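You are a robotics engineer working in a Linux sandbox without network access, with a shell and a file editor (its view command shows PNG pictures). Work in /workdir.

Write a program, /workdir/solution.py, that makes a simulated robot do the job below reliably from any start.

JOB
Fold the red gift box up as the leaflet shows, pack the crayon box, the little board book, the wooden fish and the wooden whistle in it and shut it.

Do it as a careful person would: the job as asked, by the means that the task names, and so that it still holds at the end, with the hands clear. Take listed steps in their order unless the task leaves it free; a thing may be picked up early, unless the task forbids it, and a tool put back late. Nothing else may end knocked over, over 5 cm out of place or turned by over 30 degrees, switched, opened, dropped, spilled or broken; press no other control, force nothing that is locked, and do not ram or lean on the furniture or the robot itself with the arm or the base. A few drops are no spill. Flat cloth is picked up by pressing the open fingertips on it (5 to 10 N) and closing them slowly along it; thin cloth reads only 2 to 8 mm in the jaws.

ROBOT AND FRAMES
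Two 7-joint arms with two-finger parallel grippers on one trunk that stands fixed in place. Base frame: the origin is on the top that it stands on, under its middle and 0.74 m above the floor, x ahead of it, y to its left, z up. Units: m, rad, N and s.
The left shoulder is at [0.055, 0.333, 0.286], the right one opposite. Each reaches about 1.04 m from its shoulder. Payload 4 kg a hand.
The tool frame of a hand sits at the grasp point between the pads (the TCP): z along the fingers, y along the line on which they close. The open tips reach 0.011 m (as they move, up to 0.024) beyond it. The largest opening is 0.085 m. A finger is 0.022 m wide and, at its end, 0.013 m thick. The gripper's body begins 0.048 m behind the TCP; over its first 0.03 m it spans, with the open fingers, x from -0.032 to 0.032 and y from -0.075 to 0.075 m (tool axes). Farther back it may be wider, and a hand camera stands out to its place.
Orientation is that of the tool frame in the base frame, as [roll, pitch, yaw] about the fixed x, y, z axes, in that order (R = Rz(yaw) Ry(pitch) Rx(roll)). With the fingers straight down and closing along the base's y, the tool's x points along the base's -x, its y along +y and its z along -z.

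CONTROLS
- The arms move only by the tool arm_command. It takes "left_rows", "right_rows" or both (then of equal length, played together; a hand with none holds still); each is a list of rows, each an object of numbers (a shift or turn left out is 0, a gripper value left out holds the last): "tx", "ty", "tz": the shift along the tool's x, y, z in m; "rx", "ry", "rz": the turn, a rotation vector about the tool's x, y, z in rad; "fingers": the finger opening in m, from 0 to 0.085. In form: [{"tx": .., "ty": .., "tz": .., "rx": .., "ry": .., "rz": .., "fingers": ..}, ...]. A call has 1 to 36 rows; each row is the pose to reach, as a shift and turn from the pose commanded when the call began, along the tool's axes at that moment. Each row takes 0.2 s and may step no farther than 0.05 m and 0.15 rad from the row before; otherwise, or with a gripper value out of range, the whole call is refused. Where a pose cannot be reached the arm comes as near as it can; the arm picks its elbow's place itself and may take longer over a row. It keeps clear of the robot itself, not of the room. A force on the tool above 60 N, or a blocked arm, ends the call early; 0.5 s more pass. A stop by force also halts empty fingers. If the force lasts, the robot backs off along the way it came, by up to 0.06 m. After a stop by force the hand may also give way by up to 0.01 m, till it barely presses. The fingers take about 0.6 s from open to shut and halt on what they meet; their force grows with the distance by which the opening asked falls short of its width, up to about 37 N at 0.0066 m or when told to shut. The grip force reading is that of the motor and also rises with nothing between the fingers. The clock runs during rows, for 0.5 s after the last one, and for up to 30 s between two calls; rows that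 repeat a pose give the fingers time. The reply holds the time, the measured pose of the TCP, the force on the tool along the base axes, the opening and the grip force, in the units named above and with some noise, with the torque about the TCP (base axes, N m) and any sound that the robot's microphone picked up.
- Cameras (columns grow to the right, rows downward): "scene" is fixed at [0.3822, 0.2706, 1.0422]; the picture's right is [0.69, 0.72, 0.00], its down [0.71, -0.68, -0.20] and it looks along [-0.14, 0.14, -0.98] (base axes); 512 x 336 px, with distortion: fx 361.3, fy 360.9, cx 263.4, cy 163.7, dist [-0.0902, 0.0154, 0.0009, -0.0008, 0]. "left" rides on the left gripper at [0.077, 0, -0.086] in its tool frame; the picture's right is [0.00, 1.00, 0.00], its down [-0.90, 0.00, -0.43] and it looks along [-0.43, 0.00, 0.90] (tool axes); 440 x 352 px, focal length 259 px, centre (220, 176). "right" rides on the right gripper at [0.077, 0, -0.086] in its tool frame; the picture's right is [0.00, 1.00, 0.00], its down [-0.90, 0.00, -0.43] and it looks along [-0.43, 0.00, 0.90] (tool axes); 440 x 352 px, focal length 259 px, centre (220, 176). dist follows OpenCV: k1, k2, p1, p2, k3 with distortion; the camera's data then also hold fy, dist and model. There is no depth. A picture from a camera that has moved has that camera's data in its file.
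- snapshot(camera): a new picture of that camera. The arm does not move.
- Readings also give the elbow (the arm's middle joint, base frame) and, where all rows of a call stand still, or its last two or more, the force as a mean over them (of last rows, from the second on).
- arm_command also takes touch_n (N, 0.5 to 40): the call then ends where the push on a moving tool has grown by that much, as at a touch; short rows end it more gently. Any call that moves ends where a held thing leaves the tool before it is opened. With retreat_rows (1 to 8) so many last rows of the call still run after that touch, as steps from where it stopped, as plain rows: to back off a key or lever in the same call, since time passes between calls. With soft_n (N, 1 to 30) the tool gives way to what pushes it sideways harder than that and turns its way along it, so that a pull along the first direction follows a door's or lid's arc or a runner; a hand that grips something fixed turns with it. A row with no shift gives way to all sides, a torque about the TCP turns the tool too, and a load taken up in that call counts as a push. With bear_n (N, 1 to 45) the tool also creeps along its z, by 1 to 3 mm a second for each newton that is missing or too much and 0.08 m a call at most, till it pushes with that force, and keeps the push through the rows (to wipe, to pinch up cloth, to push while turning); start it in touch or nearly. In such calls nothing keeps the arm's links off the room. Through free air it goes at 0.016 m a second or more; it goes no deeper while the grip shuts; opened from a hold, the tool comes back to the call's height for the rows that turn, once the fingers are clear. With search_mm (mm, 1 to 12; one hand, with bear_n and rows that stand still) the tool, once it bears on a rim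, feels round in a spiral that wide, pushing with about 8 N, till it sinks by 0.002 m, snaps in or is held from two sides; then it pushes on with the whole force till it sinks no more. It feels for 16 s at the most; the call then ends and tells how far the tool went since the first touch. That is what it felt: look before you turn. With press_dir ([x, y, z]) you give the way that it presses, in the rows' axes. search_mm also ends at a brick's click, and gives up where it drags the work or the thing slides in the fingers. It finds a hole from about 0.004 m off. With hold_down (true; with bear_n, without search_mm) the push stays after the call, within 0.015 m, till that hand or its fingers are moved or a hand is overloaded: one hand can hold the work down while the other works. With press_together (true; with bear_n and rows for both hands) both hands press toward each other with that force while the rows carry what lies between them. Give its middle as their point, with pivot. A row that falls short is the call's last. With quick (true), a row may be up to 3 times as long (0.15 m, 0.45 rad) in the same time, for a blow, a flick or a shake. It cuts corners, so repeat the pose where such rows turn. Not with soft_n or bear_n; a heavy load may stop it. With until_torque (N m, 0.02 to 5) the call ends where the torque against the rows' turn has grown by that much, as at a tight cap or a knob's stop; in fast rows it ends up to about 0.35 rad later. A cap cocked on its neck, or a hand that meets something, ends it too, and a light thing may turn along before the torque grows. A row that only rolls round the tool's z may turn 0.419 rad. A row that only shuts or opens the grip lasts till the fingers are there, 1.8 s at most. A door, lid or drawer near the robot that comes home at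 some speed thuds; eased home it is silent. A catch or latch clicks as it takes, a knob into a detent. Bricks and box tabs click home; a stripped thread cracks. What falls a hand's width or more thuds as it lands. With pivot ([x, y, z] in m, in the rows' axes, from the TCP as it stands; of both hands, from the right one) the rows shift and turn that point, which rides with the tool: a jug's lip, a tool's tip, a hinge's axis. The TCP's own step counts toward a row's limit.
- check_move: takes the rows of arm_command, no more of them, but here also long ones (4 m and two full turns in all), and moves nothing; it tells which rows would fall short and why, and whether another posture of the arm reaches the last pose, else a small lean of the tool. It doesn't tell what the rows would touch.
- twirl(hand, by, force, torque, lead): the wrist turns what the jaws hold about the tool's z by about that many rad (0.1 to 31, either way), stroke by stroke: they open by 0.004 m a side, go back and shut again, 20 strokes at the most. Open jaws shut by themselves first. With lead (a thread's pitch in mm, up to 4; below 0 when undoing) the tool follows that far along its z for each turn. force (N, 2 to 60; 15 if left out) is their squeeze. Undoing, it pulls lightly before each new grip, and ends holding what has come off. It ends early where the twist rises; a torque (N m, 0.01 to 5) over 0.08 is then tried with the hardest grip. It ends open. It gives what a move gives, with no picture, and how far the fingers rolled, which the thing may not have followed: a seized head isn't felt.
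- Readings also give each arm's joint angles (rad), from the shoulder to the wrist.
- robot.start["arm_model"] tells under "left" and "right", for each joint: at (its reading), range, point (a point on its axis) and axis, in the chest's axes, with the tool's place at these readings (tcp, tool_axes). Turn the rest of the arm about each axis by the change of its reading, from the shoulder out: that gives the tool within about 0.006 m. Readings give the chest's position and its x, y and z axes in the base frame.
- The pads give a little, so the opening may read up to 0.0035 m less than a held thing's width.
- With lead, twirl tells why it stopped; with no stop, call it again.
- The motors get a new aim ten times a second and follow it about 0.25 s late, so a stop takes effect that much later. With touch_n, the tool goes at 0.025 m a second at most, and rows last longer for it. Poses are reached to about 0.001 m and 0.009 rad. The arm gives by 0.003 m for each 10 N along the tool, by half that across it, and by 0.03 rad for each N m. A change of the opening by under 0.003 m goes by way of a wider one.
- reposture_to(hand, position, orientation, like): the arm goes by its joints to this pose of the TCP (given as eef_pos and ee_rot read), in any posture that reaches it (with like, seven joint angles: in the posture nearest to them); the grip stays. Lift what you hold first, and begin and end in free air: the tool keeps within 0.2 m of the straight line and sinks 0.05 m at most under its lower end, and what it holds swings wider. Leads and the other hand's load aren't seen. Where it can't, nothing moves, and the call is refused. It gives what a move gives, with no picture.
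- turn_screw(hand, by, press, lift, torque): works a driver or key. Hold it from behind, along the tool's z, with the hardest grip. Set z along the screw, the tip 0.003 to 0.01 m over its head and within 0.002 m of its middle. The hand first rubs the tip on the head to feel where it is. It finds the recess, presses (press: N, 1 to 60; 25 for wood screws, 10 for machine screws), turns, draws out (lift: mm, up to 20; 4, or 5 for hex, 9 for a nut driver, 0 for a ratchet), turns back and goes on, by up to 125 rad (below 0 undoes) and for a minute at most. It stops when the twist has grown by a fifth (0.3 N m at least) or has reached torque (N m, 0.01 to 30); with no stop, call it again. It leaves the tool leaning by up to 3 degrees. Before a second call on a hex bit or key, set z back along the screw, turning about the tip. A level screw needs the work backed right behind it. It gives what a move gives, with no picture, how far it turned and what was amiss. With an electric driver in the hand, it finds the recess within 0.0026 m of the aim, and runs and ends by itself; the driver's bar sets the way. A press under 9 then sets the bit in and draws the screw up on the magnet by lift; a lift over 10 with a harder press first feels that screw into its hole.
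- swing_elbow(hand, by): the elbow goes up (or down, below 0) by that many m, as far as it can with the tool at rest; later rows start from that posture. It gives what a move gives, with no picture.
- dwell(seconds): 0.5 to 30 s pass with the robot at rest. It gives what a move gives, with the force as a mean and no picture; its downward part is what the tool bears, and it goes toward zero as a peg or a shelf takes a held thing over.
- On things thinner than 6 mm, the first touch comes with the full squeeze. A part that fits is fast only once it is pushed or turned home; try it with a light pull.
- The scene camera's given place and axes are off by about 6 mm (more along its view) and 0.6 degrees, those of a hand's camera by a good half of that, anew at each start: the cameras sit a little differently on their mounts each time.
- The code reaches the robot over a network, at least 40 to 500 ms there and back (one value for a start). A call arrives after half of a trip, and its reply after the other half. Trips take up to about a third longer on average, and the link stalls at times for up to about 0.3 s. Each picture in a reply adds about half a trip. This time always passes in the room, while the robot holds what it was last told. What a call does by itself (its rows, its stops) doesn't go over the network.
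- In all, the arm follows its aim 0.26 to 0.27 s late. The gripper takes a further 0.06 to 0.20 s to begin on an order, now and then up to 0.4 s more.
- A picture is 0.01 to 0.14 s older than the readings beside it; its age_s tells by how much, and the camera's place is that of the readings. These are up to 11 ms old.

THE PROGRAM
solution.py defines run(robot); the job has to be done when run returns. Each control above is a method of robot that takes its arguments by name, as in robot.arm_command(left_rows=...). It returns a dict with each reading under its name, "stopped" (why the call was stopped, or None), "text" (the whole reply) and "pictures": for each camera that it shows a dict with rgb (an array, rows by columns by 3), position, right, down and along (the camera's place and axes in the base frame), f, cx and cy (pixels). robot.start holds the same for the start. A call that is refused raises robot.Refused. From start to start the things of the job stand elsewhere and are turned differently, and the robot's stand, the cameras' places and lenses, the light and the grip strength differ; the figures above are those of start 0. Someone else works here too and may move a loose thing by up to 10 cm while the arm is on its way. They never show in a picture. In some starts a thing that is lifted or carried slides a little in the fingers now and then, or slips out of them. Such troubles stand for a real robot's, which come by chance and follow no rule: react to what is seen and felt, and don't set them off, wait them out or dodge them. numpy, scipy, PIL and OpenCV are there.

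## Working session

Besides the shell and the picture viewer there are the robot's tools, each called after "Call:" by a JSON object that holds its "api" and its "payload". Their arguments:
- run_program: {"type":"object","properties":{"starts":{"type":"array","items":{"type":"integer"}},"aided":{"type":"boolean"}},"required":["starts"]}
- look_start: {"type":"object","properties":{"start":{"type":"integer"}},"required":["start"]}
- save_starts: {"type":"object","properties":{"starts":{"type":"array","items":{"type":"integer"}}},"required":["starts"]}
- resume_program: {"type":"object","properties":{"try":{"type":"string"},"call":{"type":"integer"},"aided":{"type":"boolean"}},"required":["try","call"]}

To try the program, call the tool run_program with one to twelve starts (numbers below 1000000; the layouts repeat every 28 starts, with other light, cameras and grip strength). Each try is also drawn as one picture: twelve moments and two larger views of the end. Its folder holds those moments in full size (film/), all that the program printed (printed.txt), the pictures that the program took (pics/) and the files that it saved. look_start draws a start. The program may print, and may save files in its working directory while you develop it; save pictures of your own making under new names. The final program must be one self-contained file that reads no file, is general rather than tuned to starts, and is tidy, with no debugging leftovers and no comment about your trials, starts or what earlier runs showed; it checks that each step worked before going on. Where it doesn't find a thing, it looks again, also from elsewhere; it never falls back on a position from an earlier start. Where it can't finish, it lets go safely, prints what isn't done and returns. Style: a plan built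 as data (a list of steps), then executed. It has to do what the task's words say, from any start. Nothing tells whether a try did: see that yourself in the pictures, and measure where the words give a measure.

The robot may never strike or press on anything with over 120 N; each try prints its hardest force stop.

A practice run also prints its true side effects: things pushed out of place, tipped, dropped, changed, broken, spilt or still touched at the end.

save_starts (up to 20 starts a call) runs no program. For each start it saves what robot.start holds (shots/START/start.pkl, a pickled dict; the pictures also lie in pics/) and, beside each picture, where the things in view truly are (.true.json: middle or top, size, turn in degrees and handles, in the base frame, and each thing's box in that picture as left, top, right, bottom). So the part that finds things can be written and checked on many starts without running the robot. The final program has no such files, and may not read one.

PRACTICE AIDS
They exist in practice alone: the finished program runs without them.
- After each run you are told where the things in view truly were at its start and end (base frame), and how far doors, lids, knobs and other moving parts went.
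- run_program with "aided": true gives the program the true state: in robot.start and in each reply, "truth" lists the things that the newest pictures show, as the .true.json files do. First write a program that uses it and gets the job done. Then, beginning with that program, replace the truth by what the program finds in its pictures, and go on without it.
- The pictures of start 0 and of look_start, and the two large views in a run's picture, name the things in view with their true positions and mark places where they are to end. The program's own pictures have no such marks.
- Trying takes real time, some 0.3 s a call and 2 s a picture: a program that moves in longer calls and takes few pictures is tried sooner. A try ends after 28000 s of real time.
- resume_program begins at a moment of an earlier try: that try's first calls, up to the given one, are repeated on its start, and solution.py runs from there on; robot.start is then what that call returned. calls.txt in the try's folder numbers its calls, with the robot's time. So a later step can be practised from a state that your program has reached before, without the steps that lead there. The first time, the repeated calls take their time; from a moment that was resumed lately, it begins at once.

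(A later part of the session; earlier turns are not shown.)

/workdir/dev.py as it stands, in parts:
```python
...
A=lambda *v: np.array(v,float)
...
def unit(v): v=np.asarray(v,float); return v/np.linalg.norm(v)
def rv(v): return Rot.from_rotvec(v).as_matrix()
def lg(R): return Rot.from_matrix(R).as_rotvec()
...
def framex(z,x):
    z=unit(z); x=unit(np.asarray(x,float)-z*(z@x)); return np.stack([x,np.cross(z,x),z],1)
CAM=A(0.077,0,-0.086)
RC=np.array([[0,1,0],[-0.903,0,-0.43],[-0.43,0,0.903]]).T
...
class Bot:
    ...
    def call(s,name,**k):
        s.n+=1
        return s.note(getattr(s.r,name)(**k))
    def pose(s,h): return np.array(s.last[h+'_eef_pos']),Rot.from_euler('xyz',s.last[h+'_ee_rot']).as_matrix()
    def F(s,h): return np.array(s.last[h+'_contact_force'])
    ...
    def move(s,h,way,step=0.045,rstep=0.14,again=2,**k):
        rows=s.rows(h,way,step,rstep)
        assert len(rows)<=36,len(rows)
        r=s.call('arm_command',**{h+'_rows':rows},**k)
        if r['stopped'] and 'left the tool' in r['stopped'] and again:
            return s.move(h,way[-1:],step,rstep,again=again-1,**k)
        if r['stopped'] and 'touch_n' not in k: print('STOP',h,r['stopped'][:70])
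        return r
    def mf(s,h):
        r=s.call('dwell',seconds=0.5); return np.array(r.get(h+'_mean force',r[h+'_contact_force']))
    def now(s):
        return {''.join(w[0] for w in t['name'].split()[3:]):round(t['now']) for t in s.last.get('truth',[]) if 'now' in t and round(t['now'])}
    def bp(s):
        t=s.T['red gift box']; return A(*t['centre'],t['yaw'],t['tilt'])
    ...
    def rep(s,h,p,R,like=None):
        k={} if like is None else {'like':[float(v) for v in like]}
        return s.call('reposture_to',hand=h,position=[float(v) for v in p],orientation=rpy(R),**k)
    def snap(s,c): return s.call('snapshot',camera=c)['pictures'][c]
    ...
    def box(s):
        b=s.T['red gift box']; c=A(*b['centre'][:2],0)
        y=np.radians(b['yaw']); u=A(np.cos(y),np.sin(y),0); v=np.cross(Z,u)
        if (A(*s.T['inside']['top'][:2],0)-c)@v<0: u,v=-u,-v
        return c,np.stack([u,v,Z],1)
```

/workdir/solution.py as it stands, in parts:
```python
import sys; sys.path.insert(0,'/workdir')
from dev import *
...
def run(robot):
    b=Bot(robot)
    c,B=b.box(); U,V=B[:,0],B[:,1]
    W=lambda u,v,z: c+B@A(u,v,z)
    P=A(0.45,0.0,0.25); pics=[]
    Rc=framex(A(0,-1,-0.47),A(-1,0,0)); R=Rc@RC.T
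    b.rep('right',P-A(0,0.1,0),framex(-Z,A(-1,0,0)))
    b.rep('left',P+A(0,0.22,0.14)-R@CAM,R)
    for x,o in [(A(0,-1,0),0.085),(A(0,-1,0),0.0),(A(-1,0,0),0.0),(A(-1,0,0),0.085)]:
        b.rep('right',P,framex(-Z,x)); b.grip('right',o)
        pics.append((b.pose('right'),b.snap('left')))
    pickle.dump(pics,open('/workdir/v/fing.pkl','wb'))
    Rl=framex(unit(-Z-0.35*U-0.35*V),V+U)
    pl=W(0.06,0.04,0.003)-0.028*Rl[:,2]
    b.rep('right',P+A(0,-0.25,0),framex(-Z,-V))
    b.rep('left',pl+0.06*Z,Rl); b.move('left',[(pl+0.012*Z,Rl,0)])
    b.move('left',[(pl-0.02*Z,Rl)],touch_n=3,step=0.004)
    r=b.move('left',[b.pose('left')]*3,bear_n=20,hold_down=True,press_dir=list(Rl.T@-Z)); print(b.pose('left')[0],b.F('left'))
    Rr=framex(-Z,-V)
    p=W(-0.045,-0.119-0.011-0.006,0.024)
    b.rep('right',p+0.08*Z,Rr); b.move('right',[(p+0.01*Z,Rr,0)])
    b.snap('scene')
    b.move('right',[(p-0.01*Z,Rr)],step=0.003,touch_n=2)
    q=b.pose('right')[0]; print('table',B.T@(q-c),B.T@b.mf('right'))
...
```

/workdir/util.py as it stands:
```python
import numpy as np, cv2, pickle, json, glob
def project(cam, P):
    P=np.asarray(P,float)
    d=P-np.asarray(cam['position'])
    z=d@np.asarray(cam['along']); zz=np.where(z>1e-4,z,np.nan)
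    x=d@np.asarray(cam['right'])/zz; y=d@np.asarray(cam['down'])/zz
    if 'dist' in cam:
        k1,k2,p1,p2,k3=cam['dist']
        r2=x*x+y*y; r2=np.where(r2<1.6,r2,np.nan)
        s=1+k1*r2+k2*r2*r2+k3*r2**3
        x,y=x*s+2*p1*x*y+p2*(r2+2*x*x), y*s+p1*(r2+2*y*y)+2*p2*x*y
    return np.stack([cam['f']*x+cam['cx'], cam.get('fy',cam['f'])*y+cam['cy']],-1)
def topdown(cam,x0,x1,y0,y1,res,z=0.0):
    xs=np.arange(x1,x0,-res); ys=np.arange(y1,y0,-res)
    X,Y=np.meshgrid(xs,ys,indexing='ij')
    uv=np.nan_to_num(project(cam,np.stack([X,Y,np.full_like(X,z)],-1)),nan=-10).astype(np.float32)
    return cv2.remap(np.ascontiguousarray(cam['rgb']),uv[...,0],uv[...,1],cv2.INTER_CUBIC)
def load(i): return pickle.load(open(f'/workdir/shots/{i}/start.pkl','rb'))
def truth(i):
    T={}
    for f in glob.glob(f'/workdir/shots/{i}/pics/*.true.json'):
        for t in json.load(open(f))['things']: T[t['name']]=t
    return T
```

```bash
cd /workdir; python3 - <<'EOF'
s=open('solution.py').read()
s=s.replace("P=A(0.45,0.0,0.25); pics=[]","P=A(0.6,-0.15,0.3); pics=[]; d=unit(A(0.6,-0.8,0)); e=np.cross(d,Z)")
s=s.replace("Rc=framex(A(0,-1,-0.47),A(-1,0,0)); R=Rc@RC.T","Rc=framex(d,-e); R=Rc@RC.T")
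s=s.replace("P+A(0,0.22,0.14)-R@CAM","P-0.24*d+0.04*Z-R@CAM")
s=s.replace("[(A(0,-1,0),0.085),(A(0,-1,0),0.0),(A(-1,0,0),0.0),(A(-1,0,0),0.085)]","[(d,0.085),(d,0.0),(e,0.0),(e,0.085)]")
s=s.replace("    b.rep('right',P+A(0,-0.25,0),framex(-Z,-V))\n","    b.rep('right',P+A(-0.1,-0.25,0),framex(-Z,-V))\n")
open('solution.py','w').write(s)
import sys; sys.path.insert(0,'/workdir')
from dev import *; from kin import *; from util import load
a=Arm(load(24),'left');P=A(0.6,-0.15,0.3); d=unit(A(0.6,-0.8,0)); e=np.cross(d,Z);Rc=framex(d,-e); R=Rc@RC.T
print([a.ik(P-0.24*d+0.04*Z-R@CAM,R,q) for q in (a.at,A(0.5,0.5,0,2,0,-1,0))])
EOF
```

```text
[array([ 2.8279, -0.2745,  2.2488,  2.0545, -2.0909,  0.2633, -0.6775]), array([-0.4728,  0.5683, -1.3702,  2.0045, -0.8905, -0.2286, -1.7311])]
```

Call:
{"api": "run_program", "payload": {"starts": [24], "aided": true}}

```text
start 24: the program ran to its end; ended at 81 s after 44 calls; force stops 0; side effects: gift box is still touched; picture: runs/009_start24/film.png
truly, at the start (base frame, m): red gift box middle [0.237, -0.106, 0.002], turned 101.0 degrees; crayon box middle [0.267, 0.136, 0.009], turned -35.0 degrees; red gift box inside top [0.234, -0.107, 0.003], turned 101.0 degrees; little board book middle [0.087, 0.101, 0.009], turned -121.0 degrees; wooden fish middle [0.274, 0.302, 0.009], turned 110.0 degrees; wooden whistle middle [-0.005, 0.179, 0.009], turned -171.0 degrees; red gift box front wall middle [0.324, -0.089, 0.002], turned to 0.0 degrees (shut 90.0, open 0.0); red gift box left front ear middle [0.347, -0.207, 0.002], turned to -0.0 degrees (shut 90.0, open 0.0); red gift box right front ear middle [0.299, 0.03, 0.002], turned to -0.0 degrees (shut 90.0, open 0.0); red gift box left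 outer wall middle [0.263, -0.231, 0.002], turned to -0.0 degrees (shut 90.0, open 0.0); red gift box left wall top middle [0.269, -0.264, 0.002], turned to 0.0 degrees (shut 90.0, open 0.0); red gift box right outer wall middle [0.212, 0.02, 0.002], turned to -0.0 degrees (shut 90.0, open 0.0); red gift box left inner wall middle [0.276, -0.295, 0.002], turned to 0.0 degrees (shut 90.0, open 0.0); red gift box right wall top middle [0.206, 0.052, 0.002], turned to -0.0 degrees (shut 90.0, open 0.0); red gift box back wall middle [0.151, -0.123, 0.002], turned to -0.0 degrees (shut 90.0, open 0.0); red gift box right inner wall middle [0.199, 0.083, 0.002], turned to 0.0 degrees (shut 90.0, open 0.0)
truly, at the end (base frame, m): red gift box middle [0.235, -0.109, 0.002], turned 100.0 degrees; crayon box middle [0.267, 0.136, 0.009], turned -35.0 degrees; red gift box inside top [0.231, -0.109, 0.003], turned 100.0 degrees; little board book middle [0.087, 0.101, 0.009], turned -121.0 degrees; wooden fish middle [0.274, 0.302, 0.009], turned 110.0 degrees; wooden whistle middle [-0.005, 0.179, 0.009], turned -171.0 degrees; red gift box right back ear middle [0.129, -0.004, 0.002], turned to 0.0 degrees (shut 90.0, open 0.0); red gift box front wall middle [0.322, -0.094, 0.002], turned to 0.6 degrees (shut 90.0, open 0.0); red gift box right outer wall middle [0.213, 0.018, 0.002], turned to 0.1 degrees (shut 90.0, open 0.0); red gift box back wall middle [0.148, -0.124, 0.002], turned to 0.1 degrees (shut 90.0, open 0.0); red gift box left front ear middle [0.342, -0.213, 0.002], turned to -0.0 degrees (shut 90.0, open 0.0); red gift box right wall top middle [0.208, 0.05, 0.002], turned to -0.0 degrees (shut 90.0, open 0.0); red gift box right inner wall middle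 [0.202, 0.082, 0.002], turned to -0.0 degrees (shut 90.0, open 0.0); red gift box lid middle [0.062, -0.139, 0.002], turned to -0.1 degrees (shut 90.0, open 0.0); red gift box right front ear middle [0.3, 0.026, 0.002], turned to 0.0 degrees (shut 90.0, open 0.0); red gift box left outer wall middle [0.257, -0.235, 0.002], turned to 0.0 degrees (shut 90.0, open 0.0)
truly, parts that move: red gift box front wall turns from 90 (shut) to 0 (open) degrees: 0 at the start, 0 to 2.4 on the way, 0.6 at the end; red gift box left front ear turns from 90 (shut) to 0 (open) degrees: -0 at the start, -0 to -0 on the way, -0 at the end; red gift box right front ear turns from 90 (shut) to 0 (open) degrees: -0 at the start, -0 to -0 on the way, 0 at the end; red gift box left outer wall turns from 90 (shut) to 0 (open) degrees: -0 at the start, -0 to -0 on the way, 0 at the end; red gift box left wall top turns from 90 (shut) to 0 (open) degrees: 0 at the start, 0 to 0 on the way, 0 at the end; red gift box right outer wall turns from 90 (shut) to 0 (open) degrees: -0 at the start, -0 to 0.1 on the way, 0.1 at the end; red gift box left inner wall turns from 90 (shut) to 0 (open) degrees: 0 at the start, 0 to 0 on the way, 0 at the end; red gift box right wall top turns from 90 (shut) to 0 (open) degrees: -0 at the start, -0 to -0 on the way, -0 at the end
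[ 0.176  -0.0476  0.0287] [-0.4  4.6 19.8]
table [-0.0454 -0.1365  0.0241] [0.1489 0.3989 0.18  ]
1 [-0.0448 -0.1344  0.0241] [ 0.1006 -0.1112 -0.05  ] [  0.238  -0.106   0.002 101.      0.   ] {}
2 [-0.046  -0.1319  0.0244] [-0.2538 -0.2053  0.22  ] [  0.238  -0.106   0.002 101.      0.   ] {}
3 [-0.0453 -0.1309  0.0248] [ 0.0434 -0.4057  0.03  ] [  0.238  -0.106   0.002 101.      0.   ] {}
4 [-0.0458 -0.1292  0.0246] [-0.2436 -2.4587  0.29  ] [  0.237  -0.107   0.002 101.      0.   ] {}
5 [-0.0456 -0.1291  0.0242] [-1.8528 -5.1817  0.59  ] [  0.237  -0.107   0.002 101.      0.   ] {}
0.002 [-0.0464 -0.1274  0.0259] [-2.4   -5.167  0.04 ] [  0.236  -0.107   0.002 101.      0.   ] {'fw': 2}
0.004 [-0.0456 -0.127   0.0275] [-2.755  -5.5258 -0.75  ] [  0.236  -0.108   0.002 100.      0.   ] {'fw': 2}
0.008 [-0.0447 -0.1248  0.0318] [ 0.132  -0.1072  0.06  ] [  0.235  -0.108   0.002 100.      0.   ] {'fw': 1}
0.015 [-0.0455 -0.1233  0.0392] [0.118  0.2929 0.18  ] [  0.235  -0.109   0.002 100.      0.   ] {'fw': 1}
0.025 [-0.0454 -0.1195  0.0492] [-0.3125 -0.2449  0.    ] [  0.235  -0.109   0.002 100.      0.   ] {'fw': 1}
```

```bash
cd /workdir; python3 -c "
from dev import *
import pickle
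pics=pickle.load(open('v/fing.pkl','rb'))
ims=[]; d=unit(A(0.6,-0.8,0)); e=np.cross(d,Z)
for (p,R),cam in pics:
    res=0.0005
    X,Zz=np.meshgrid(np.arange(-0.11,0.11,res),np.arange(0.2,-0.04,-res))
    P=p+X[...,None]*e+Zz[...,None]*Z
    uv=project(cam,P).astype(np.float32)
    im=cv2.remap(cam['rgb'],uv[...,0],uv[...,1],cv2.INTER_CUBIC)
    im=(255*(im/255.)**0.6).astype(np.uint8)
    for x in range(20,440,40):
        for y in range(0,480,40): cv2.drawMarker(im,(x,y),(0,255,255),0,4,1)
    ims.append(im)
cv2.imwrite('v/a.png',np.hstack(ims)[...,::-1])
"
```

```text
(no output)
```

View /workdir/v/a.png

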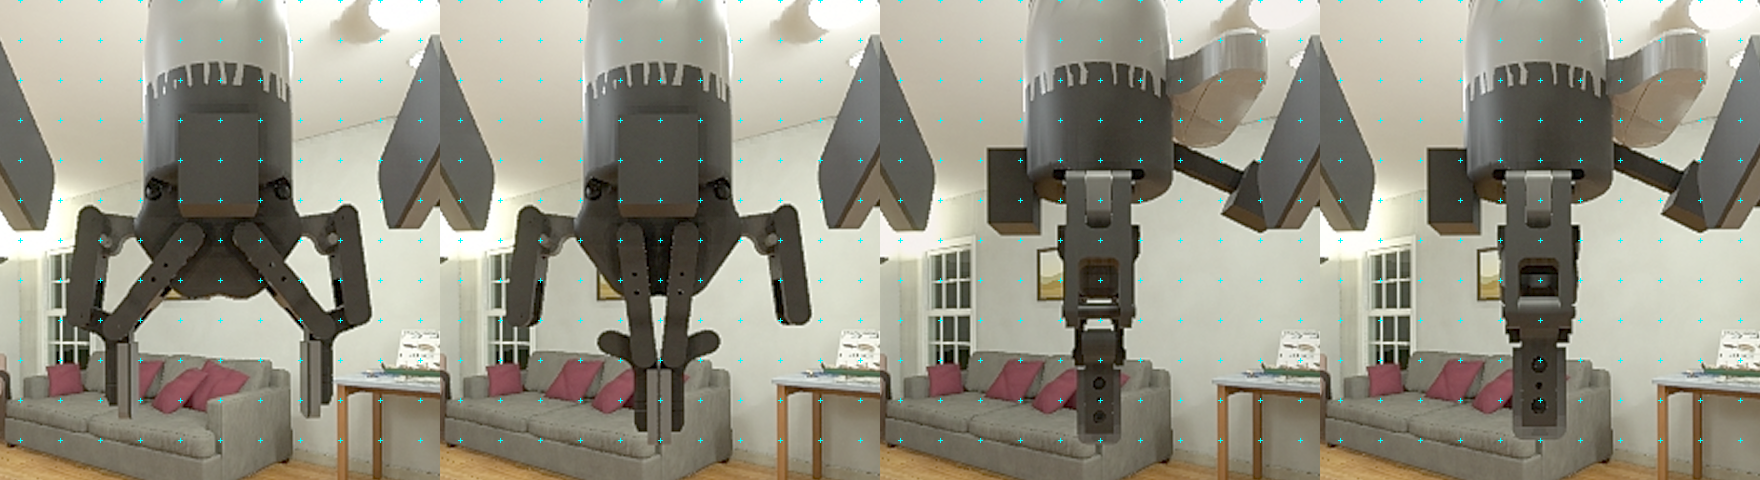

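```bash
cd /workdir; cat > solution.py <<'EOF'
import sys; sys.path.insert(0,'/workdir')
from dev import *
def run(robot):
    b=Bot(robot)
    c,B=b.box(); U,V=B[:,0],B[:,1]
    W=lambda u,v,z: c+B@A(u,v,z)
    Rl=framex(unit(-Z-0.35*U-0.35*V),V+U)
    pl=W(0.06,0.04,0.003)-0.028*Rl[:,2]
    b.rep('left',pl+0.06*Z,Rl); b.move('left',[(pl+0.012*Z,Rl,0)])
    b.move('left',[(pl-0.02*Z,Rl)],touch_n=3,step=0.004)
    r=b.move('left',[b.pose('left')]*3,bear_n=30,hold_down=True,press_dir=list(Rl.T@-Z))
    Rr=framex(-Z,-V)
    p=W(-0.045,-0.119-0.011-0.006,0.024)
    b.rep('right',p+0.08*Z,Rr); b.move('right',[(p+0.01*Z,Rr,0)])
    b.snap('scene')
    for over,steps in [(0.002,[4,10,20,30])]:
        c,B=b.box(); U,V=B[:,0],B[:,1]
        p=W(-0.045,-0.119-0.011-0.006,0.024)
        b.move('right',[(p+0.01*Z,Rr,0)])
        b.move('right',[(p-0.01*Z,Rr)],step=0.003,touch_n=2)
        z=b.pose('right')[0][2]
        b.move('right',[(b.pose('right')[0]+0.012*V,Rr)],step=0.002,touch_n=3)
        q=b.pose('right')[0];print('edge',B.T@(q-c),B.T@b.F('right'))
        way=[(q+over*V,Rr)]+[(q+(over+0.06*(1-np.cos(a)))*V+0.06*np.sin(a)*Z,Rr) for a in np.radians(steps)]
        b.move('right',way)
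        print(over,steps,B.T@(b.pose('right')[0]-c),B.T@b.F('right'),b.bp(),b.now())
        b.move('right',[(b.pose('right')[0]-0.02*V,Rr)])
        print(b.now()); b.call('dwell',seconds=5); print(b.now())
EOF
```

```text
(no output)
```

Call:
{"api": "run_program", "payload": {"starts": [24], "aided": true}}

```text
start 24: the program ran to its end; ended at 36 s after 13 calls; force stops 0; side effects: gift box is still touched; picture: runs/010_start24/film.png
truly, at the start (base frame, m): red gift box middle [0.237, -0.106, 0.002], turned 101.0 degrees; crayon box middle [0.267, 0.136, 0.009], turned -35.0 degrees; red gift box inside top [0.234, -0.107, 0.003], turned 101.0 degrees; little board book middle [0.087, 0.101, 0.009], turned -121.0 degrees; wooden fish middle [0.274, 0.302, 0.009], turned 110.0 degrees; wooden whistle middle [-0.005, 0.179, 0.009], turned -171.0 degrees; red gift box front wall middle [0.324, -0.089, 0.002], turned to 0.0 degrees (shut 90.0, open 0.0); red gift box left front ear middle [0.347, -0.207, 0.002], turned to -0.0 degrees (shut 90.0, open 0.0); red gift box right front ear middle [0.299, 0.03, 0.002], turned to -0.0 degrees (shut 90.0, open 0.0); red gift box left outer wall middle [0.263, -0.231, 0.002], turned to -0.0 degrees (shut 90.0, open 0.0); red gift box left wall top middle [0.269, -0.264, 0.002], turned to 0.0 degrees (shut 90.0, open 0.0); red gift box right outer wall middle [0.212, 0.02, 0.002], turned to -0.0 degrees (shut 90.0, open 0.0); red gift box left inner wall middle [0.276, -0.295, 0.002], turned to 0.0 degrees (shut 90.0, open 0.0); red gift box right wall top middle [0.206, 0.052, 0.002], turned to -0.0 degrees (shut 90.0, open 0.0); red gift box back wall middle [0.151, -0.123,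 0.002], turned to -0.0 degrees (shut 90.0, open 0.0); red gift box right inner wall middle [0.199, 0.083, 0.002], turned to 0.0 degrees (shut 90.0, open 0.0)
truly, at the end (base frame, m): red gift box middle [0.237, -0.107, 0.002], turned 101.0 degrees; crayon box middle [0.267, 0.136, 0.009], turned -35.0 degrees; red gift box inside top [0.233, -0.108, 0.003], turned 101.0 degrees; little board book middle [0.087, 0.101, 0.009], turned -121.0 degrees; wooden fish middle [0.274, 0.302, 0.009], turned 110.0 degrees; wooden whistle middle [-0.005, 0.179, 0.009], turned -171.0 degrees; red gift box right back ear middle [0.128, -0.005, 0.002], turned to 0.1 degrees (shut 90.0, open 0.0); red gift box right outer wall middle [0.213, 0.019, 0.002], turned to 0.1 degrees (shut 90.0, open 0.0); red gift box back wall middle [0.15, -0.124, 0.002], turned to 0.1 degrees (shut 90.0, open 0.0); red gift box front wall middle [0.324, -0.09, 0.002], turned to 0.7 degrees (shut 90.0, open 0.0); red gift box left front ear middle [0.346, -0.209, 0.002], turned to -0.0 degrees (shut 90.0, open 0.0); red gift box right wall top middle [0.206, 0.051, 0.002], turned to -0.0 degrees (shut 90.0, open 0.0); red gift box right inner wall middle [0.2, 0.083, 0.002], turned to -0.0 degrees (shut 90.0, open 0.0); red gift box lid middle [0.065, -0.141, 0.002], turned to -0.1 degrees (shut 90.0, open 0.0); red gift box right front ear middle [0.3, 0.029, 0.002], turned to 0.0 degrees (shut 90.0, open 0.0); red gift box left outer wall middle [0.262, -0.233, 0.002], turned to 0.1 degrees (shut 90.0, open 0.0)
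truly, parts that move: red gift box front wall turns from 90 (shut) to 0 (open) degrees: 0 at the start, 0 to 0.7 on the way, 0.7 at the end; red gift box left front ear turns from 90 (shut) to 0 (open) degrees: -0 at the start, -0 to -0 on the way, -0 at the end; red gift box right front ear turns from 90 (shut) to 0 (open) degrees: -0 at the start, -0 to -0 on the way, 0 at the end; red gift box left outer wall turns from 90 (shut) to 0 (open) degrees: -0 at the start, -0 to 0.1 on the way, 0.1 at the end; red gift box left wall top turns from 90 (shut) to 0 (open) degrees: 0 at the start, 0 to 0 on the way, 0 at the end; red gift box right outer wall turns from 90 (shut) to 0 (open) degrees: -0 at the start, -0 to 0.1 on the way, 0.1 at the end; red gift box left inner wall turns from 90 (shut) to 0 (open) degrees: 0 at the start, 0 to 0 on the way, -0 at the end; red gift box right wall top turns from 90 (shut) to 0 (open) degrees: -0 at the start, -0 to -0 on the way, -0 at the end
edge [-0.0449 -0.1288  0.0239] [-1.1207  0.5235 -0.6   ]
0.002 [4, 10, 20, 30] [-0.0446 -0.1185  0.054 ] [0.0136 1.118  0.3   ] [  0.237  -0.107   0.002 101.      0.   ] {'fw': 1}
{'fw': 1}
{'fw': 1}
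```

```bash
cd /workdir; cat > solution.py <<'EOF'
import sys; sys.path.insert(0,'/workdir')
from dev import *
def run(robot):
    b=Bot(robot)
    c,B=b.box(); U,V=B[:,0],B[:,1]
    W=lambda u,v,z: c+B@A(u,v,z)
    Rl=framex(unit(-Z-0.45*U-0.35*V),V+U)
    pl=W(0.06,0.04,0.003)-0.028*Rl[:,2]
    b.rep('left',pl+0.06*Z,Rl); b.move('left',[(pl+0.012*Z,Rl,0)])
    b.move('left',[(pl-0.02*Z,Rl)],touch_n=3,step=0.004)
    r=b.move('left',[b.pose('left')]*3,bear_n=40,hold_down=True,press_dir=list(Rl.T@-Z))
    b.rep('right',W(-0.045,-0.1,0.1),framex(-Z,-U))
    b.snap('scene')
    for o,al,over in [(0.085,4,0.003),(0.085,10,0.003),(0.0,0,0.003),(0.0,8,0.003)]:
        c,B=b.box(); U,V=B[:,0],B[:,1]
        Rr=rv(U*np.radians(al))@framex(-Z,-U)
        sy=np.sign(Rr[:,1]@V)
        tip=Rr@(A(0,-sy*o/2,0.011) if o else A(0,sy*0.0065,0.024))
        p=W(-0.045,-0.119-0.006,0.0)-tip
        b.move('right',[(p+0.02*Z,Rr,o)]); b.move('right',[(p+0.008*Z,Rr,o)])
        b.move('right',[(p-0.01*Z,Rr)],step=0.003,touch_n=2)
        b.move('right',[(b.pose('right')[0]+0.012*V,Rr)],step=0.002,touch_n=3)
        q=b.pose('right')[0];print('edge',o,al,B.T@(q+tip-c),B.T@b.F('right'))
        b.move('right',[(q+over*V,Rr)]); print('   pushed',B.T@(b.pose('right')[0]+tip-c),B.T@b.F('right'))
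        for steps in [[2,4],[7,12],[20,30]]:
            way=[(q+(over+0.06*(1-np.cos(a)))*V+0.06*np.sin(a)*Z,Rr) for a in np.radians(steps)]
            b.move('right',way)
            print('  ',steps,B.T@(b.pose('right')[0]+tip-c),B.T@b.F('right'),b.bp(),b.now())
        if b.now().get('fw',0)>10: break
    b.move('right',[(b.pose('right')[0]-0.02*V,Rr)])
    print(b.now()); b.call('dwell',seconds=5); print(b.now())
EOF
```

```text
(no output)
```

Call:
{"api": "run_program", "payload": {"starts": [24], "aided": true}}

```text
start 24: the program ran to its end; ended at 70 s after 40 calls; force stops 0; side effects: gift box is still touched; picture: runs/011_start24/film.png
truly, at the start (base frame, m): red gift box middle [0.237, -0.106, 0.002], turned 101.0 degrees; crayon box middle [0.267, 0.136, 0.009], turned -35.0 degrees; red gift box inside top [0.234, -0.107, 0.003], turned 101.0 degrees; little board book middle [0.087, 0.101, 0.009], turned -121.0 degrees; wooden fish middle [0.274, 0.302, 0.009], turned 110.0 degrees; wooden whistle middle [-0.005, 0.179, 0.009], turned -171.0 degrees; red gift box front wall middle [0.324, -0.089, 0.002], turned to 0.0 degrees (shut 90.0, open 0.0); red gift box left front ear middle [0.347, -0.207, 0.002], turned to -0.0 degrees (shut 90.0, open 0.0); red gift box right front ear middle [0.299, 0.03, 0.002], turned to -0.0 degrees (shut 90.0, open 0.0); red gift box left outer wall middle [0.263, -0.231, 0.002], turned to -0.0 degrees (shut 90.0, open 0.0); red gift box left wall top middle [0.269, -0.264, 0.002], turned to 0.0 degrees (shut 90.0, open 0.0); red gift box right outer wall middle [0.212, 0.02, 0.002], turned to -0.0 degrees (shut 90.0, open 0.0); red gift box left inner wall middle [0.276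, -0.295, 0.002], turned to 0.0 degrees (shut 90.0, open 0.0); red gift box right wall top middle [0.206, 0.052, 0.002], turned to -0.0 degrees (shut 90.0, open 0.0); red gift box back wall middle [0.151, -0.123, 0.002], turned to -0.0 degrees (shut 90.0, open 0.0); red gift box right inner wall middle [0.199, 0.083, 0.002], turned to 0.0 degrees (shut 90.0, open 0.0)
truly, at the end (base frame, m): red gift box middle [0.238, -0.108, 0.002], turned 101.0 degrees; crayon box middle [0.267, 0.136, 0.009], turned -35.0 degrees; red gift box inside top [0.234, -0.109, 0.003], turned 101.0 degrees; little board book middle [0.087, 0.101, 0.009], turned -121.0 degrees; wooden fish middle [0.274, 0.302, 0.009], turned 110.0 degrees; wooden whistle middle [-0.005, 0.179, 0.009], turned -171.0 degrees; red gift box right back ear middle [0.129, -0.006, 0.002], turned to 0.1 degrees (shut 90.0, open 0.0); red gift box right outer wall middle [0.213, 0.017, 0.002], turned to 0.2 degrees (shut 90.0, open 0.0); red gift box front wall middle [0.325, -0.091, 0.002], turned to -0.0 degrees (shut 90.0, open 0.0); red gift box back wall middle [0.151, -0.125, 0.002], turned to 0.1 degrees (shut 90.0, open 0.0); red gift box right wall top middle [0.207, 0.05, 0.002], turned to -0.0 degrees (shut 90.0, open 0.0); red gift box left front ear middle [0.347, -0.21, 0.002], turned to -0.0 degrees (shut 90.0, open 0.0); red gift box right inner wall middle [0.201, 0.081, 0.002], turned to -0.0 degrees (shut 90.0, open 0.0); red gift box right lid wing middle [0.044, -0.035, 0.002], turned to -0.0 degrees (shut 90.0, open 0.0); red gift box lid middle [0.066, -0.142, 0.002], turned to -0.1 degrees (shut 90.0, open 0.0); red gift box right front ear middle [0.3, 0.027, 0.002], turned to 0.0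 degrees (shut 90.0, open 0.0)
truly, parts that move: red gift box front wall turns from 90 (shut) to 0 (open) degrees: 0 at the start, 0 to 2.9 on the way, -0 at the end; red gift box left front ear turns from 90 (shut) to 0 (open) degrees: -0 at the start, -0 to -0 on the way, -0 at the end; red gift box right front ear turns from 90 (shut) to 0 (open) degrees: -0 at the start, -0 to -0 on the way, 0 at the end; red gift box left outer wall turns from 90 (shut) to 0 (open) degrees: -0 at the start, -0 to -0 on the way, 0 at the end; red gift box left wall top turns from 90 (shut) to 0 (open) degrees: 0 at the start, 0 to 0 on the way, 0 at the end; red gift box right outer wall turns from 90 (shut) to 0 (open) degrees: -0 at the start, -0 to 0.2 on the way, 0.2 at the end; red gift box left inner wall turns from 90 (shut) to 0 (open) degrees: 0 at the start, 0 to 0 on the way, 0 at the end; red gift box right wall top turns from 90 (shut) to 0 (open) degrees: -0 at the start, -0 to -0 on the way, -0 at the end
edge 0.085 4 [-0.0448 -0.1197  0.0002] [1.4669 0.7336 1.4   ]
   pushed [-0.0447 -0.1177  0.0003] [-0.5044 -1.0225 -0.3   ]
   [2, 4] [-0.0451 -0.1173  0.0035] [-0.8288 -2.6913 -0.8   ] [  0.238  -0.107   0.002 101.      0.   ] {'fw': 3}
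   [7, 12] [-0.0443 -0.1138  0.0132] [-0.2345 -0.1582  0.    ] [  0.238  -0.107   0.002 101.      0.   ] {}
   [20, 30] [-0.0459 -0.1093  0.0302] [-0.3708 -0.3354  0.1   ] [  0.238  -0.107   0.002 101.      0.   ] {}
edge 0.085 10 [-0.0438 -0.1205  0.0009] [ 0.5699 -0.2126  2.2   ]
   pushed [-0.0444 -0.1193  0.001 ] [ 0.4418 -1.9196  2.8   ]
   [2, 4] [-0.0441 -0.1157  0.0047] [0.6271 0.0818 0.4   ] [  0.238  -0.108   0.002 101.      0.   ] {}
   [7, 12] [-0.0429 -0.1163  0.0142] [-0.0736 -0.9025  0.    ] [  0.238  -0.108   0.002 101.      0.   ] {}
   [20, 30] [-0.0441 -0.1094  0.0307] [ 0.8262 -0.4662  0.5   ] [  0.238  -0.108   0.002 101.      0.   ] {}
edge 0.0 0 [-0.0453 -0.1196  0.002 ] [0.5152 2.6504 4.5   ]
   pushed [-0.045  -0.1187  0.0027] [ 0.1037 -1.0389  2.2   ]
   [2, 4] [-0.0456 -0.1158  0.0053] [-0.409  -0.5317  0.    ] [  0.238  -0.108   0.002 101.      0.   ] {}
   [7, 12] [-0.0448 -0.1145  0.0147] [-0.2945  0.0572  0.3   ] [  0.238  -0.108   0.002 101.      0.   ] {}
   [20, 30] [-0.0459 -0.1087  0.0316] [-0.1745 -0.3736 -0.1   ] [  0.238  -0.108   0.002 101.      0.   ] {}
edge 0.0 8 [-0.0442 -0.12    0.0015] [0.2835 1.9823 2.5   ]
   pushed [-0.0441 -0.1192  0.0022] [-0.3598 -2.375   2.6   ]
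   [2, 4] [-0.0449 -0.1169  0.0051] [-1.0607  0.3081 -0.1   ] [  0.238  -0.108   0.002 101.      0.   ] {}
   [7, 12] [-0.044  -0.1153  0.0137] [-0.5862 -0.3954  0.3   ] [  0.238  -0.108   0.002 101.      0.   ] {}
   [20, 30] [-0.0442 -0.109   0.0313] [-0.6081  0.0163  0.5   ] [  0.238  -0.108   0.002 101.      0.   ] {}
{}
{}
```

```bash
cd /workdir; cat > solution.py <<'EOF'
import sys; sys.path.insert(0,'/workdir')
from dev import *
def run(robot):
    b=Bot(robot)
    c,B=b.box(); U,V=B[:,0],B[:,1]
    W=lambda u,v,z: c+B@A(u,v,z)
    Rl=framex(unit(-Z-0.45*U-0.35*V),V+U)
    pl=W(0.06,0.04,0.003)-0.028*Rl[:,2]
    b.rep('left',pl+0.06*Z,Rl); b.move('left',[(pl+0.012*Z,Rl,0)])
    b.move('left',[(pl-0.02*Z,Rl)],touch_n=3,step=0.004)
    r=b.move('left',[b.pose('left')]*3,bear_n=40,hold_down=True,press_dir=list(Rl.T@-Z))
    cmd=W(-0.045,-0.1,0.06); R=framex(-Z,-U)
    b.rep('right',cmd,R)
    b.snap('scene')
    e=lambda: np.r_[(b.pose('right')[0]-cmd)*1000,lg(b.pose('right')[1]@R.T)*1000].round(1)
    print(e())
    for d in [(0,0,0),(2,0,0),(2,0,0),(-2,0,0),(-2,0,0),(0,0,-2),(0,0,-2),(0,0,20),(0,0,0),(0,20,0),(0,0,0),(0,-20,0)]:
        d=A(*d)/1000; cmd=cmd+d
        b.call('arm_command',right_rows=[dict(zip(['tx','ty','tz'],map(float,R.T@d)))]); print(d*1000,e())
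    for o,al,N in [(0.085,3,8),(0.085,3,15)]:
        c,B=b.box(); U,V=B[:,0],B[:,1]
        Rr=rv(U*np.radians(al))@framex(-Z,-U)
        sy=np.sign(Rr[:,1]@V)
        tip=Rr@(A(0,-sy*o/2,0.011) if o else A(0,sy*0.0065,0.024))
        p=W(-0.045,-0.119-0.003,0.0)-tip
        b.move('right',[(p+0.02*Z,Rr,o)]); b.move('right',[(p+0.008*Z,Rr,o)])
        b.move('right',[(p-0.01*Z,Rr)],step=0.003,touch_n=2)
        q=b.pose('right')[0];print('down',B.T@(q+tip-c),B.T@b.F('right'))
        k=dict(bear_n=N,press_dir=list(Rr.T@V))
        b.call('arm_command',right_rows=[{}]*5,**k)
        print('edge',o,al,B.T@(b.pose('right')[0]+tip-c),B.T@b.F('right'))
        b.call('arm_command',right_rows=[dict(zip(['tx','ty','tz'],map(float,Rr.T@(0.06*(1-np.cos(a))*V+0.06*np.sin(a)*Z)))) for a in np.radians([3,6,10,15,20])],**k)
        print('  ',B.T@(b.pose('right')[0]+tip-c),B.T@b.F('right'),b.bp(),b.now(),b.last['stopped'])
        if b.now().get('fw',0)>10: break
    b.move('right',[(b.pose('right')[0]-0.02*V,Rr)])
    print(b.now()); b.call('dwell',seconds=5); print(b.now())
EOF
```

```text
(no output)
```

Call:
{"api": "run_program", "payload": {"starts": [24], "aided": true}}

```text
start 24: the program ran to its end; ended at 56 s after 30 calls; force stops 0; side effects: gift box is still touched; picture: runs/012_start24/film.png
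truly, at the start (base frame, m): red gift box middle [0.237, -0.106, 0.002], turned 101.0 degrees; crayon box middle [0.267, 0.136, 0.009], turned -35.0 degrees; red gift box inside top [0.234, -0.107, 0.003], turned 101.0 degrees; little board book middle [0.087, 0.101, 0.009], turned -121.0 degrees; wooden fish middle [0.274, 0.302, 0.009], turned 110.0 degrees; wooden whistle middle [-0.005, 0.179, 0.009], turned -171.0 degrees; red gift box front wall middle [0.324, -0.089, 0.002], turned to 0.0 degrees (shut 90.0, open 0.0); red gift box left front ear middle [0.347, -0.207, 0.002], turned to -0.0 degrees (shut 90.0, open 0.0); red gift box right front ear middle [0.299, 0.03, 0.002], turned to -0.0 degrees (shut 90.0, open 0.0); red gift box left outer wall middle [0.263, -0.231, 0.002], turned to -0.0 degrees (shut 90.0, open 0.0); red gift box left wall top middle [0.269, -0.264, 0.002], turned to 0.0 degrees (shut 90.0, open 0.0); red gift box right outer wall middle [0.212, 0.02, 0.002], turned to -0.0 degrees (shut 90.0, open 0.0); red gift box left inner wall middle [0.276, -0.295, 0.002], turned to 0.0 degrees (shut 90.0, open 0.0); red gift box right wall top middle [0.206, 0.052, 0.002], turned to -0.0 degrees (shut 90.0, open 0.0); red gift box back wall middle [0.151, -0.123, 0.002], turned to -0.0 degrees (shut 90.0, open 0.0); red gift box right inner wall middle [0.199, 0.083, 0.002], turned to 0.0 degrees (shut 90.0, open 0.0)
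truly, at the end (base frame, m): red gift box middle [0.234, -0.111, 0.002], turned 98.0 degrees; crayon box middle [0.267, 0.136, 0.009], turned -35.0 degrees; red gift box inside top [0.23, -0.112, 0.003], turned 98.0 degrees; little board book middle [0.087, 0.101, 0.009], turned -121.0 degrees; wooden fish middle [0.274, 0.302, 0.009], turned 110.0 degrees; wooden whistle middle [-0.005, 0.179, 0.009], turned -171.0 degrees; red gift box front wall middle [0.321, -0.098, 0.003], turned to 3.2 degrees (shut 90.0, open 0.0); red gift box right back ear middle [0.13, -0.004, 0.002], turned to 0.1 degrees (shut 90.0, open 0.0); red gift box right outer wall middle [0.215, 0.015, 0.002], turned to 0.2 degrees (shut 90.0, open 0.0); red gift box back wall middle [0.146, -0.124, 0.002], turned to 0.2 degrees (shut 90.0, open 0.0); red gift box left front ear middle [0.338, -0.218, 0.003], turned to -0.0 degrees (shut 90.0, open 0.0); red gift box right wall top middle [0.21, 0.048, 0.002], turned to -0.0 degrees (shut 90.0, open 0.0); red gift box left outer wall middle [0.253, -0.238, 0.002], turned to 0.4 degrees (shut 90.0, open 0.0); red gift box right inner wall middle [0.205, 0.08, 0.002], turned to -0.0 degrees (shut 90.0, open 0.0); red gift box right lid wing middle [0.043, -0.03, 0.002], turned to 0.0 degrees (shut 90.0, open 0.0); red gift box right front ear middle [0.302, 0.021, 0.003], turned to 0.0 degrees (shut 90.0, open 0.0)
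truly, parts that move: red gift box front wall turns from 90 (shut) to 0 (open) degrees: 0 at the start, 0 to 3.2 on the way, 3.2 at the end; red gift box left front ear turns from 90 (shut) to 0 (open) degrees: -0 at the start, -0 to -0 on the way, -0 at the end; red gift box right front ear turns from 90 (shut) to 0 (open) degrees: -0 at the start, -0 to -0 on the way, 0 at the end; red gift box left outer wall turns from 90 (shut) to 0 (open) degrees: -0 at the start, -0 to 0.4 on the way, 0.4 at the end; red gift box left wall top turns from 90 (shut) to 0 (open) degrees: 0 at the start, 0 to 0 on the way, 0 at the end; red gift box right outer wall turns from 90 (shut) to 0 (open) degrees: -0 at the start, -0 to 0.3 on the way, 0.2 at the end; red gift box left inner wall turns from 90 (shut) to 0 (open) degrees: 0 at the start, 0 to 0 on the way, 0 at the end; red gift box right wall top turns from 90 (shut) to 0 (open) degrees: -0 at the start, -0 to -0 on the way, -0 at the end
[-0.3  0.2  0.1  2.3  4.1  1.8]
[0. 0. 0.] [-0.3  0.1  0.   2.3  4.1  3.8]
[2. 0. 0.] [0.3 0.1 0.2 2.3 4.1 1.8]
[2. 0. 0.] [ 0.3 -0.3  0.2  2.3  4.1  1.8]
[-2.  0.  0.] [-0.4  0.1  0.1  3.2  4.3  2.8]
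[-2.  0.  0.] [ 0.4 -0.4  0.1  3.2  4.3  2.8]
[ 0.  0. -2.] [ 0.6 -0.4  0.1  2.3  4.1  1.8]
[ 0.  0. -2.] [-0.1 -0.7 -0.1  1.3  3.9  1.8]
[ 0.  0. 20.] [ 0.5 -0.6  0.1  2.6  2.1  3.8]
[0. 0. 0.] [-0.3 -0.8  0.2  2.3  4.1  3.8]
[ 0. 20.  0.] [-0.1 -1.   0.2  1.3  3.9  3.8]
[0. 0. 0.] [-0.1 -1.1  0.3  2.3  4.1  3.8]
[  0. -20.   0.] [-0.1 -0.9  0.3  4.2  4.5  3.8]
down [-0.0439 -0.1231 -0.    ] [ 0.0028 -0.5099  0.2   ]
edge 0.085 3 [-0.0454 -0.1164  0.0008] [-1.5129 -6.7351 -0.1   ]
   [-0.0444 -0.1079  0.0205] [-0.1936 -0.4717 -0.4   ] [  0.237  -0.108   0.002 100.      0.   ] {} None
down [-0.0438 -0.1214  0.0002] [ 0.643   0.1913 -0.3   ]
edge 0.085 3 [-0.0471 -0.1136  0.0008] [ -6.1272 -11.714   -0.6   ]
   [-0.0441 -0.0975  0.0202] [ 0.069   3.8465 -1.    ] [ 0.234 -0.111  0.002 98.     0.   ] {'fw': 3} None
{'fw': 3}
{'fw': 3}
```

```bash
cd /workdir; python3 - <<'EOF'
s=open('dev.py').read()
s=s.replace("""    def mf(s,h):""","""    def rel(s,h,ds,**k):
        R=s.pose(h)[1]
        r=s.call('arm_command',**{h+'_rows':[dict(zip(['tx','ty','tz'],map(float,R.T@d))) for d in ds]},**k)
        if r['stopped'] and 'touch_n' not in k: print('STOP',h,r['stopped'][:70])
        return r
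    def now1(s,n):
        return s.T[n]['now']
    def mf(s,h):""")
open('dev.py','w').write(s)
EOF
cat > solution.py <<'EOF'
import sys; sys.path.insert(0,'/workdir')
from dev import *
def run(robot):
    b=Bot(robot)
    c,B=b.box(); U,V=B[:,0],B[:,1]
    W=lambda u,v,z: c+B@A(u,v,z)
    Rl=framex(unit(-Z-0.45*U-0.35*V),V+U)
    pl=W(0.06,0.04,0.003)-0.028*Rl[:,2]
    b.rep('left',pl+0.06*Z,Rl); b.move('left',[(pl+0.012*Z,Rl,0)])
    b.move('left',[(pl-0.02*Z,Rl)],touch_n=3,step=0.004)
    r=b.move('left',[b.pose('left')]*3,bear_n=25,hold_down=True,press_dir=list(Rl.T@-Z))
    cmd=W(-0.045,-0.1,0.06); R=framex(-Z,-U)
    b.rep('right',cmd,R)
    b.snap('scene')
    o,al=0.085,3
    c,B=b.box(); U,V=B[:,0],B[:,1]
    Rr=rv(U*np.radians(al))@framex(-Z,-U)
    sy=np.sign(Rr[:,1]@V)
    tip=Rr@A(0,-sy*o/2,0.011)
    p=W(-0.045,-0.119-0.003,0.0)-tip
    b.move('right',[(p+0.02*Z,Rr,o)]); b.move('right',[(p+0.008*Z,Rr,o)])
    b.move('right',[(p-0.01*Z,Rr)],step=0.003,touch_n=2)
    def show(t): print(t,(B.T@(b.pose('right')[0]+tip-c)*1000).round(1),(B.T@b.F('right')).round(1),b.now1('front wall'))
    show('down')
    for rise in [3,5,10,15]:
        b.rel('right',[0.0055*V-0.0003*Z]); show(' push')
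        b.rel('right',[(rise*Z+rise*rise/120*V)/1000]); show(' rise')
        b.rel('right',[-0.0055*V]); show(' back')
        b.rel('right',[-(rise-0.3)*Z/1000]); show(' down')
    print(b.bp())
EOF
```

```text
(no output)
```

Call:
{"api": "run_program", "payload": {"starts": [24], "aided": true}}

```text
start 24: the program ran to its end; ended at 43 s after 25 calls; force stops 0; side effects: gift box is still touched; picture: runs/013_start24/film.png
truly, at the start (base frame, m): red gift box middle [0.237, -0.106, 0.002], turned 101.0 degrees; crayon box middle [0.267, 0.136, 0.009], turned -35.0 degrees; red gift box inside top [0.234, -0.107, 0.003], turned 101.0 degrees; little board book middle [0.087, 0.101, 0.009], turned -121.0 degrees; wooden fish middle [0.274, 0.302, 0.009], turned 110.0 degrees; wooden whistle middle [-0.005, 0.179, 0.009], turned -171.0 degrees; red gift box front wall middle [0.324, -0.089, 0.002], turned to 0.0 degrees (shut 90.0, open 0.0); red gift box left front ear middle [0.347, -0.207, 0.002], turned to -0.0 degrees (shut 90.0, open 0.0); red gift box right front ear middle [0.299, 0.03, 0.002], turned to -0.0 degrees (shut 90.0, open 0.0); red gift box left outer wall middle [0.263, -0.231, 0.002], turned to -0.0 degrees (shut 90.0, open 0.0); red gift box left wall top middle [0.269, -0.264, 0.002], turned to 0.0 degrees (shut 90.0, open 0.0); red gift box right outer wall middle [0.212, 0.02, 0.002], turned to -0.0 degrees (shut 90.0, open 0.0); red gift box left inner wall middle [0.276, -0.295, 0.002], turned to 0.0 degrees (shut 90.0, open 0.0); red gift box right wall top middle [0.206, 0.052, 0.002], turned to -0.0 degrees (shut 90.0, open 0.0); red gift box back wall middle [0.151, -0.123, 0.002], turned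 to -0.0 degrees (shut 90.0, open 0.0); red gift box right inner wall middle [0.199, 0.083, 0.002], turned to 0.0 degrees (shut 90.0, open 0.0)
truly, at the end (base frame, m): red gift box middle [0.237, -0.107, 0.002], turned 101.0 degrees; crayon box middle [0.267, 0.136, 0.009], turned -35.0 degrees; red gift box inside top [0.233, -0.108, 0.003], turned 101.0 degrees; little board book middle [0.087, 0.101, 0.009], turned -121.0 degrees; wooden fish middle [0.274, 0.302, 0.009], turned 110.0 degrees; wooden whistle middle [-0.005, 0.179, 0.009], turned -171.0 degrees; red gift box front wall middle [0.324, -0.09, 0.002], turned to 0.4 degrees (shut 90.0, open 0.0); red gift box right back ear middle [0.129, -0.004, 0.002], turned to 0.1 degrees (shut 90.0, open 0.0); red gift box left front ear middle [0.345, -0.21, 0.002], turned to -0.0 degrees (shut 90.0, open 0.0); red gift box right outer wall middle [0.213, 0.019, 0.002], turned to 0.1 degrees (shut 90.0, open 0.0); red gift box back wall middle [0.15, -0.124, 0.002], turned to 0.1 degrees (shut 90.0, open 0.0); red gift box right wall top middle [0.207, 0.051, 0.002], turned to -0.0 degrees (shut 90.0, open 0.0); red gift box left outer wall middle [0.261, -0.233, 0.002], turned to 0.0 degrees (shut 90.0, open 0.0); red gift box right inner wall middle [0.201, 0.083, 0.002], turned to -0.0 degrees (shut 90.0, open 0.0); red gift box right lid wing middle [0.043, -0.033, 0.002], turned to 0.0 degrees (shut 90.0, open 0.0); red gift box right front ear middle [0.3, 0.028, 0.002], turned to 0.0 degrees (shut 90.0, open 0.0)
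truly, parts that move: red gift box front wall turns from 90 (shut) to 0 (open) degrees: 0 at the start, 0 to 3.8 on the way, 0.4 at the end; red gift box left front ear turns from 90 (shut) to 0 (open) degrees: -0 at the start, -0 to -0 on the way, -0 at the end; red gift box right front ear turns from 90 (shut) to 0 (open) degrees: -0 at the start, -0 to -0 on the way, 0 at the end; red gift box left outer wall turns from 90 (shut) to 0 (open) degrees: -0 at the start, -0 to -0 on the way, 0 at the end; red gift box left wall top turns from 90 (shut) to 0 (open) degrees: 0 at the start, 0 to 0 on the way, 0 at the end; red gift box right outer wall turns from 90 (shut) to 0 (open) degrees: -0 at the start, -0 to 0.1 on the way, 0.1 at the end; red gift box left inner wall turns from 90 (shut) to 0 (open) degrees: 0 at the start, 0 to 0 on the way, 0 at the end; red gift box right wall top turns from 90 (shut) to 0 (open) degrees: -0 at the start, -0 to -0 on the way, -0 at the end
down [ -45.5 -121.9   -0.2] [-0.2  1.3  0.7] -0.0
 push [ -45.2 -118.2   -0.2] [ 1.2 -1.2  3.2] -0.0
 rise [ -45.4 -117.3    1.8] [-1.4 -0.9 -0.8] 1.6
 back [ -44.7 -122.6    1.8] [0.3 0.1 0.3] 1.3
 down [ -44.7 -122.3   -0.3] [-0.2  0.2  1.2] 1.3
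 push [ -45.3 -117.8   -0.1] [-0.3 -2.2  2.6] 1.3
 rise [ -46.  -116.6    4.2] [-0.2 -1.8  0.1] 3.8
 back [ -45.5 -121.2    3.8] [-0.6 -0.2  0.2] 0.9
 down [ -45.1 -121.7   -0.2] [ 0.4  0.9 -0.5] 0.9
 push [ -45.5 -116.6    0.1] [-0.1 -0.3  0. ] 0.9
 rise [ -45.8 -115.6    9.9] [-0.3 -0.4  0. ] 1.1
 back [ -45.5 -120.4    9. ] [ 0.6 -0.   0.4] 1.1
 down [ -45.2 -120.5    0.1] [ 0.2 -0.4 -0.5] 1.1
 push [ -45.4 -116.4   -0.1] [ 0.4 -1.   1.3] 1.1
 rise [ -45.3 -112.9   14.3] [-0.7  1.   0. ] 0.4
 back [ -45.2 -119.1   14.6] [ 0.3  0.  -0.8] 0.4
 down [ -44.6 -118.9    0.2] [0.1 0.5 0.3] 0.4
[  0.237  -0.107   0.002 101.      0.   ]
```

```bash
cd /workdir; python3 - <<'EOF'
s=open('solution.py').read()
i=s.index("    for rise in")
s=s[:i]+'''    ims=[]
    def pic(t):
        f=b.mf('right'); cam=b.snap('right'); uv=project(cam,b.pose('right')[0]+tip).astype(int)
        ims.append(cv2.resize(cam['rgb'][uv[1]-45:uv[1]+35,uv[0]-40:uv[0]+40],None,fx=4,fy=4,interpolation=cv2.INTER_CUBIC))
        print(t,(B.T@(b.pose('right')[0]+tip-c)*1000).round(1),(B.T@f).round(2),b.now1('front wall'),b.last['right_opening'])
    pic('down')
    b.rel('right',[0.004*V]); pic('push')
    b.rel('right',[0.002*V]); pic('push')
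    b.rel('right',[0.0015*V]); pic('push')
    for i in range(6):
        b.rel('right',[0.0015*Z+0.0002*V]); pic('rise')
    ims=[(255*(i/255.)**0.6).astype(np.uint8) for i in ims]
    cv2.imwrite('/workdir/v/a.png',np.vstack([np.hstack(ims[:5]),np.hstack(ims[5:])])[...,::-1])
'''
open('solution.py','w').write(s)
EOF
```

```text
(no output)
```

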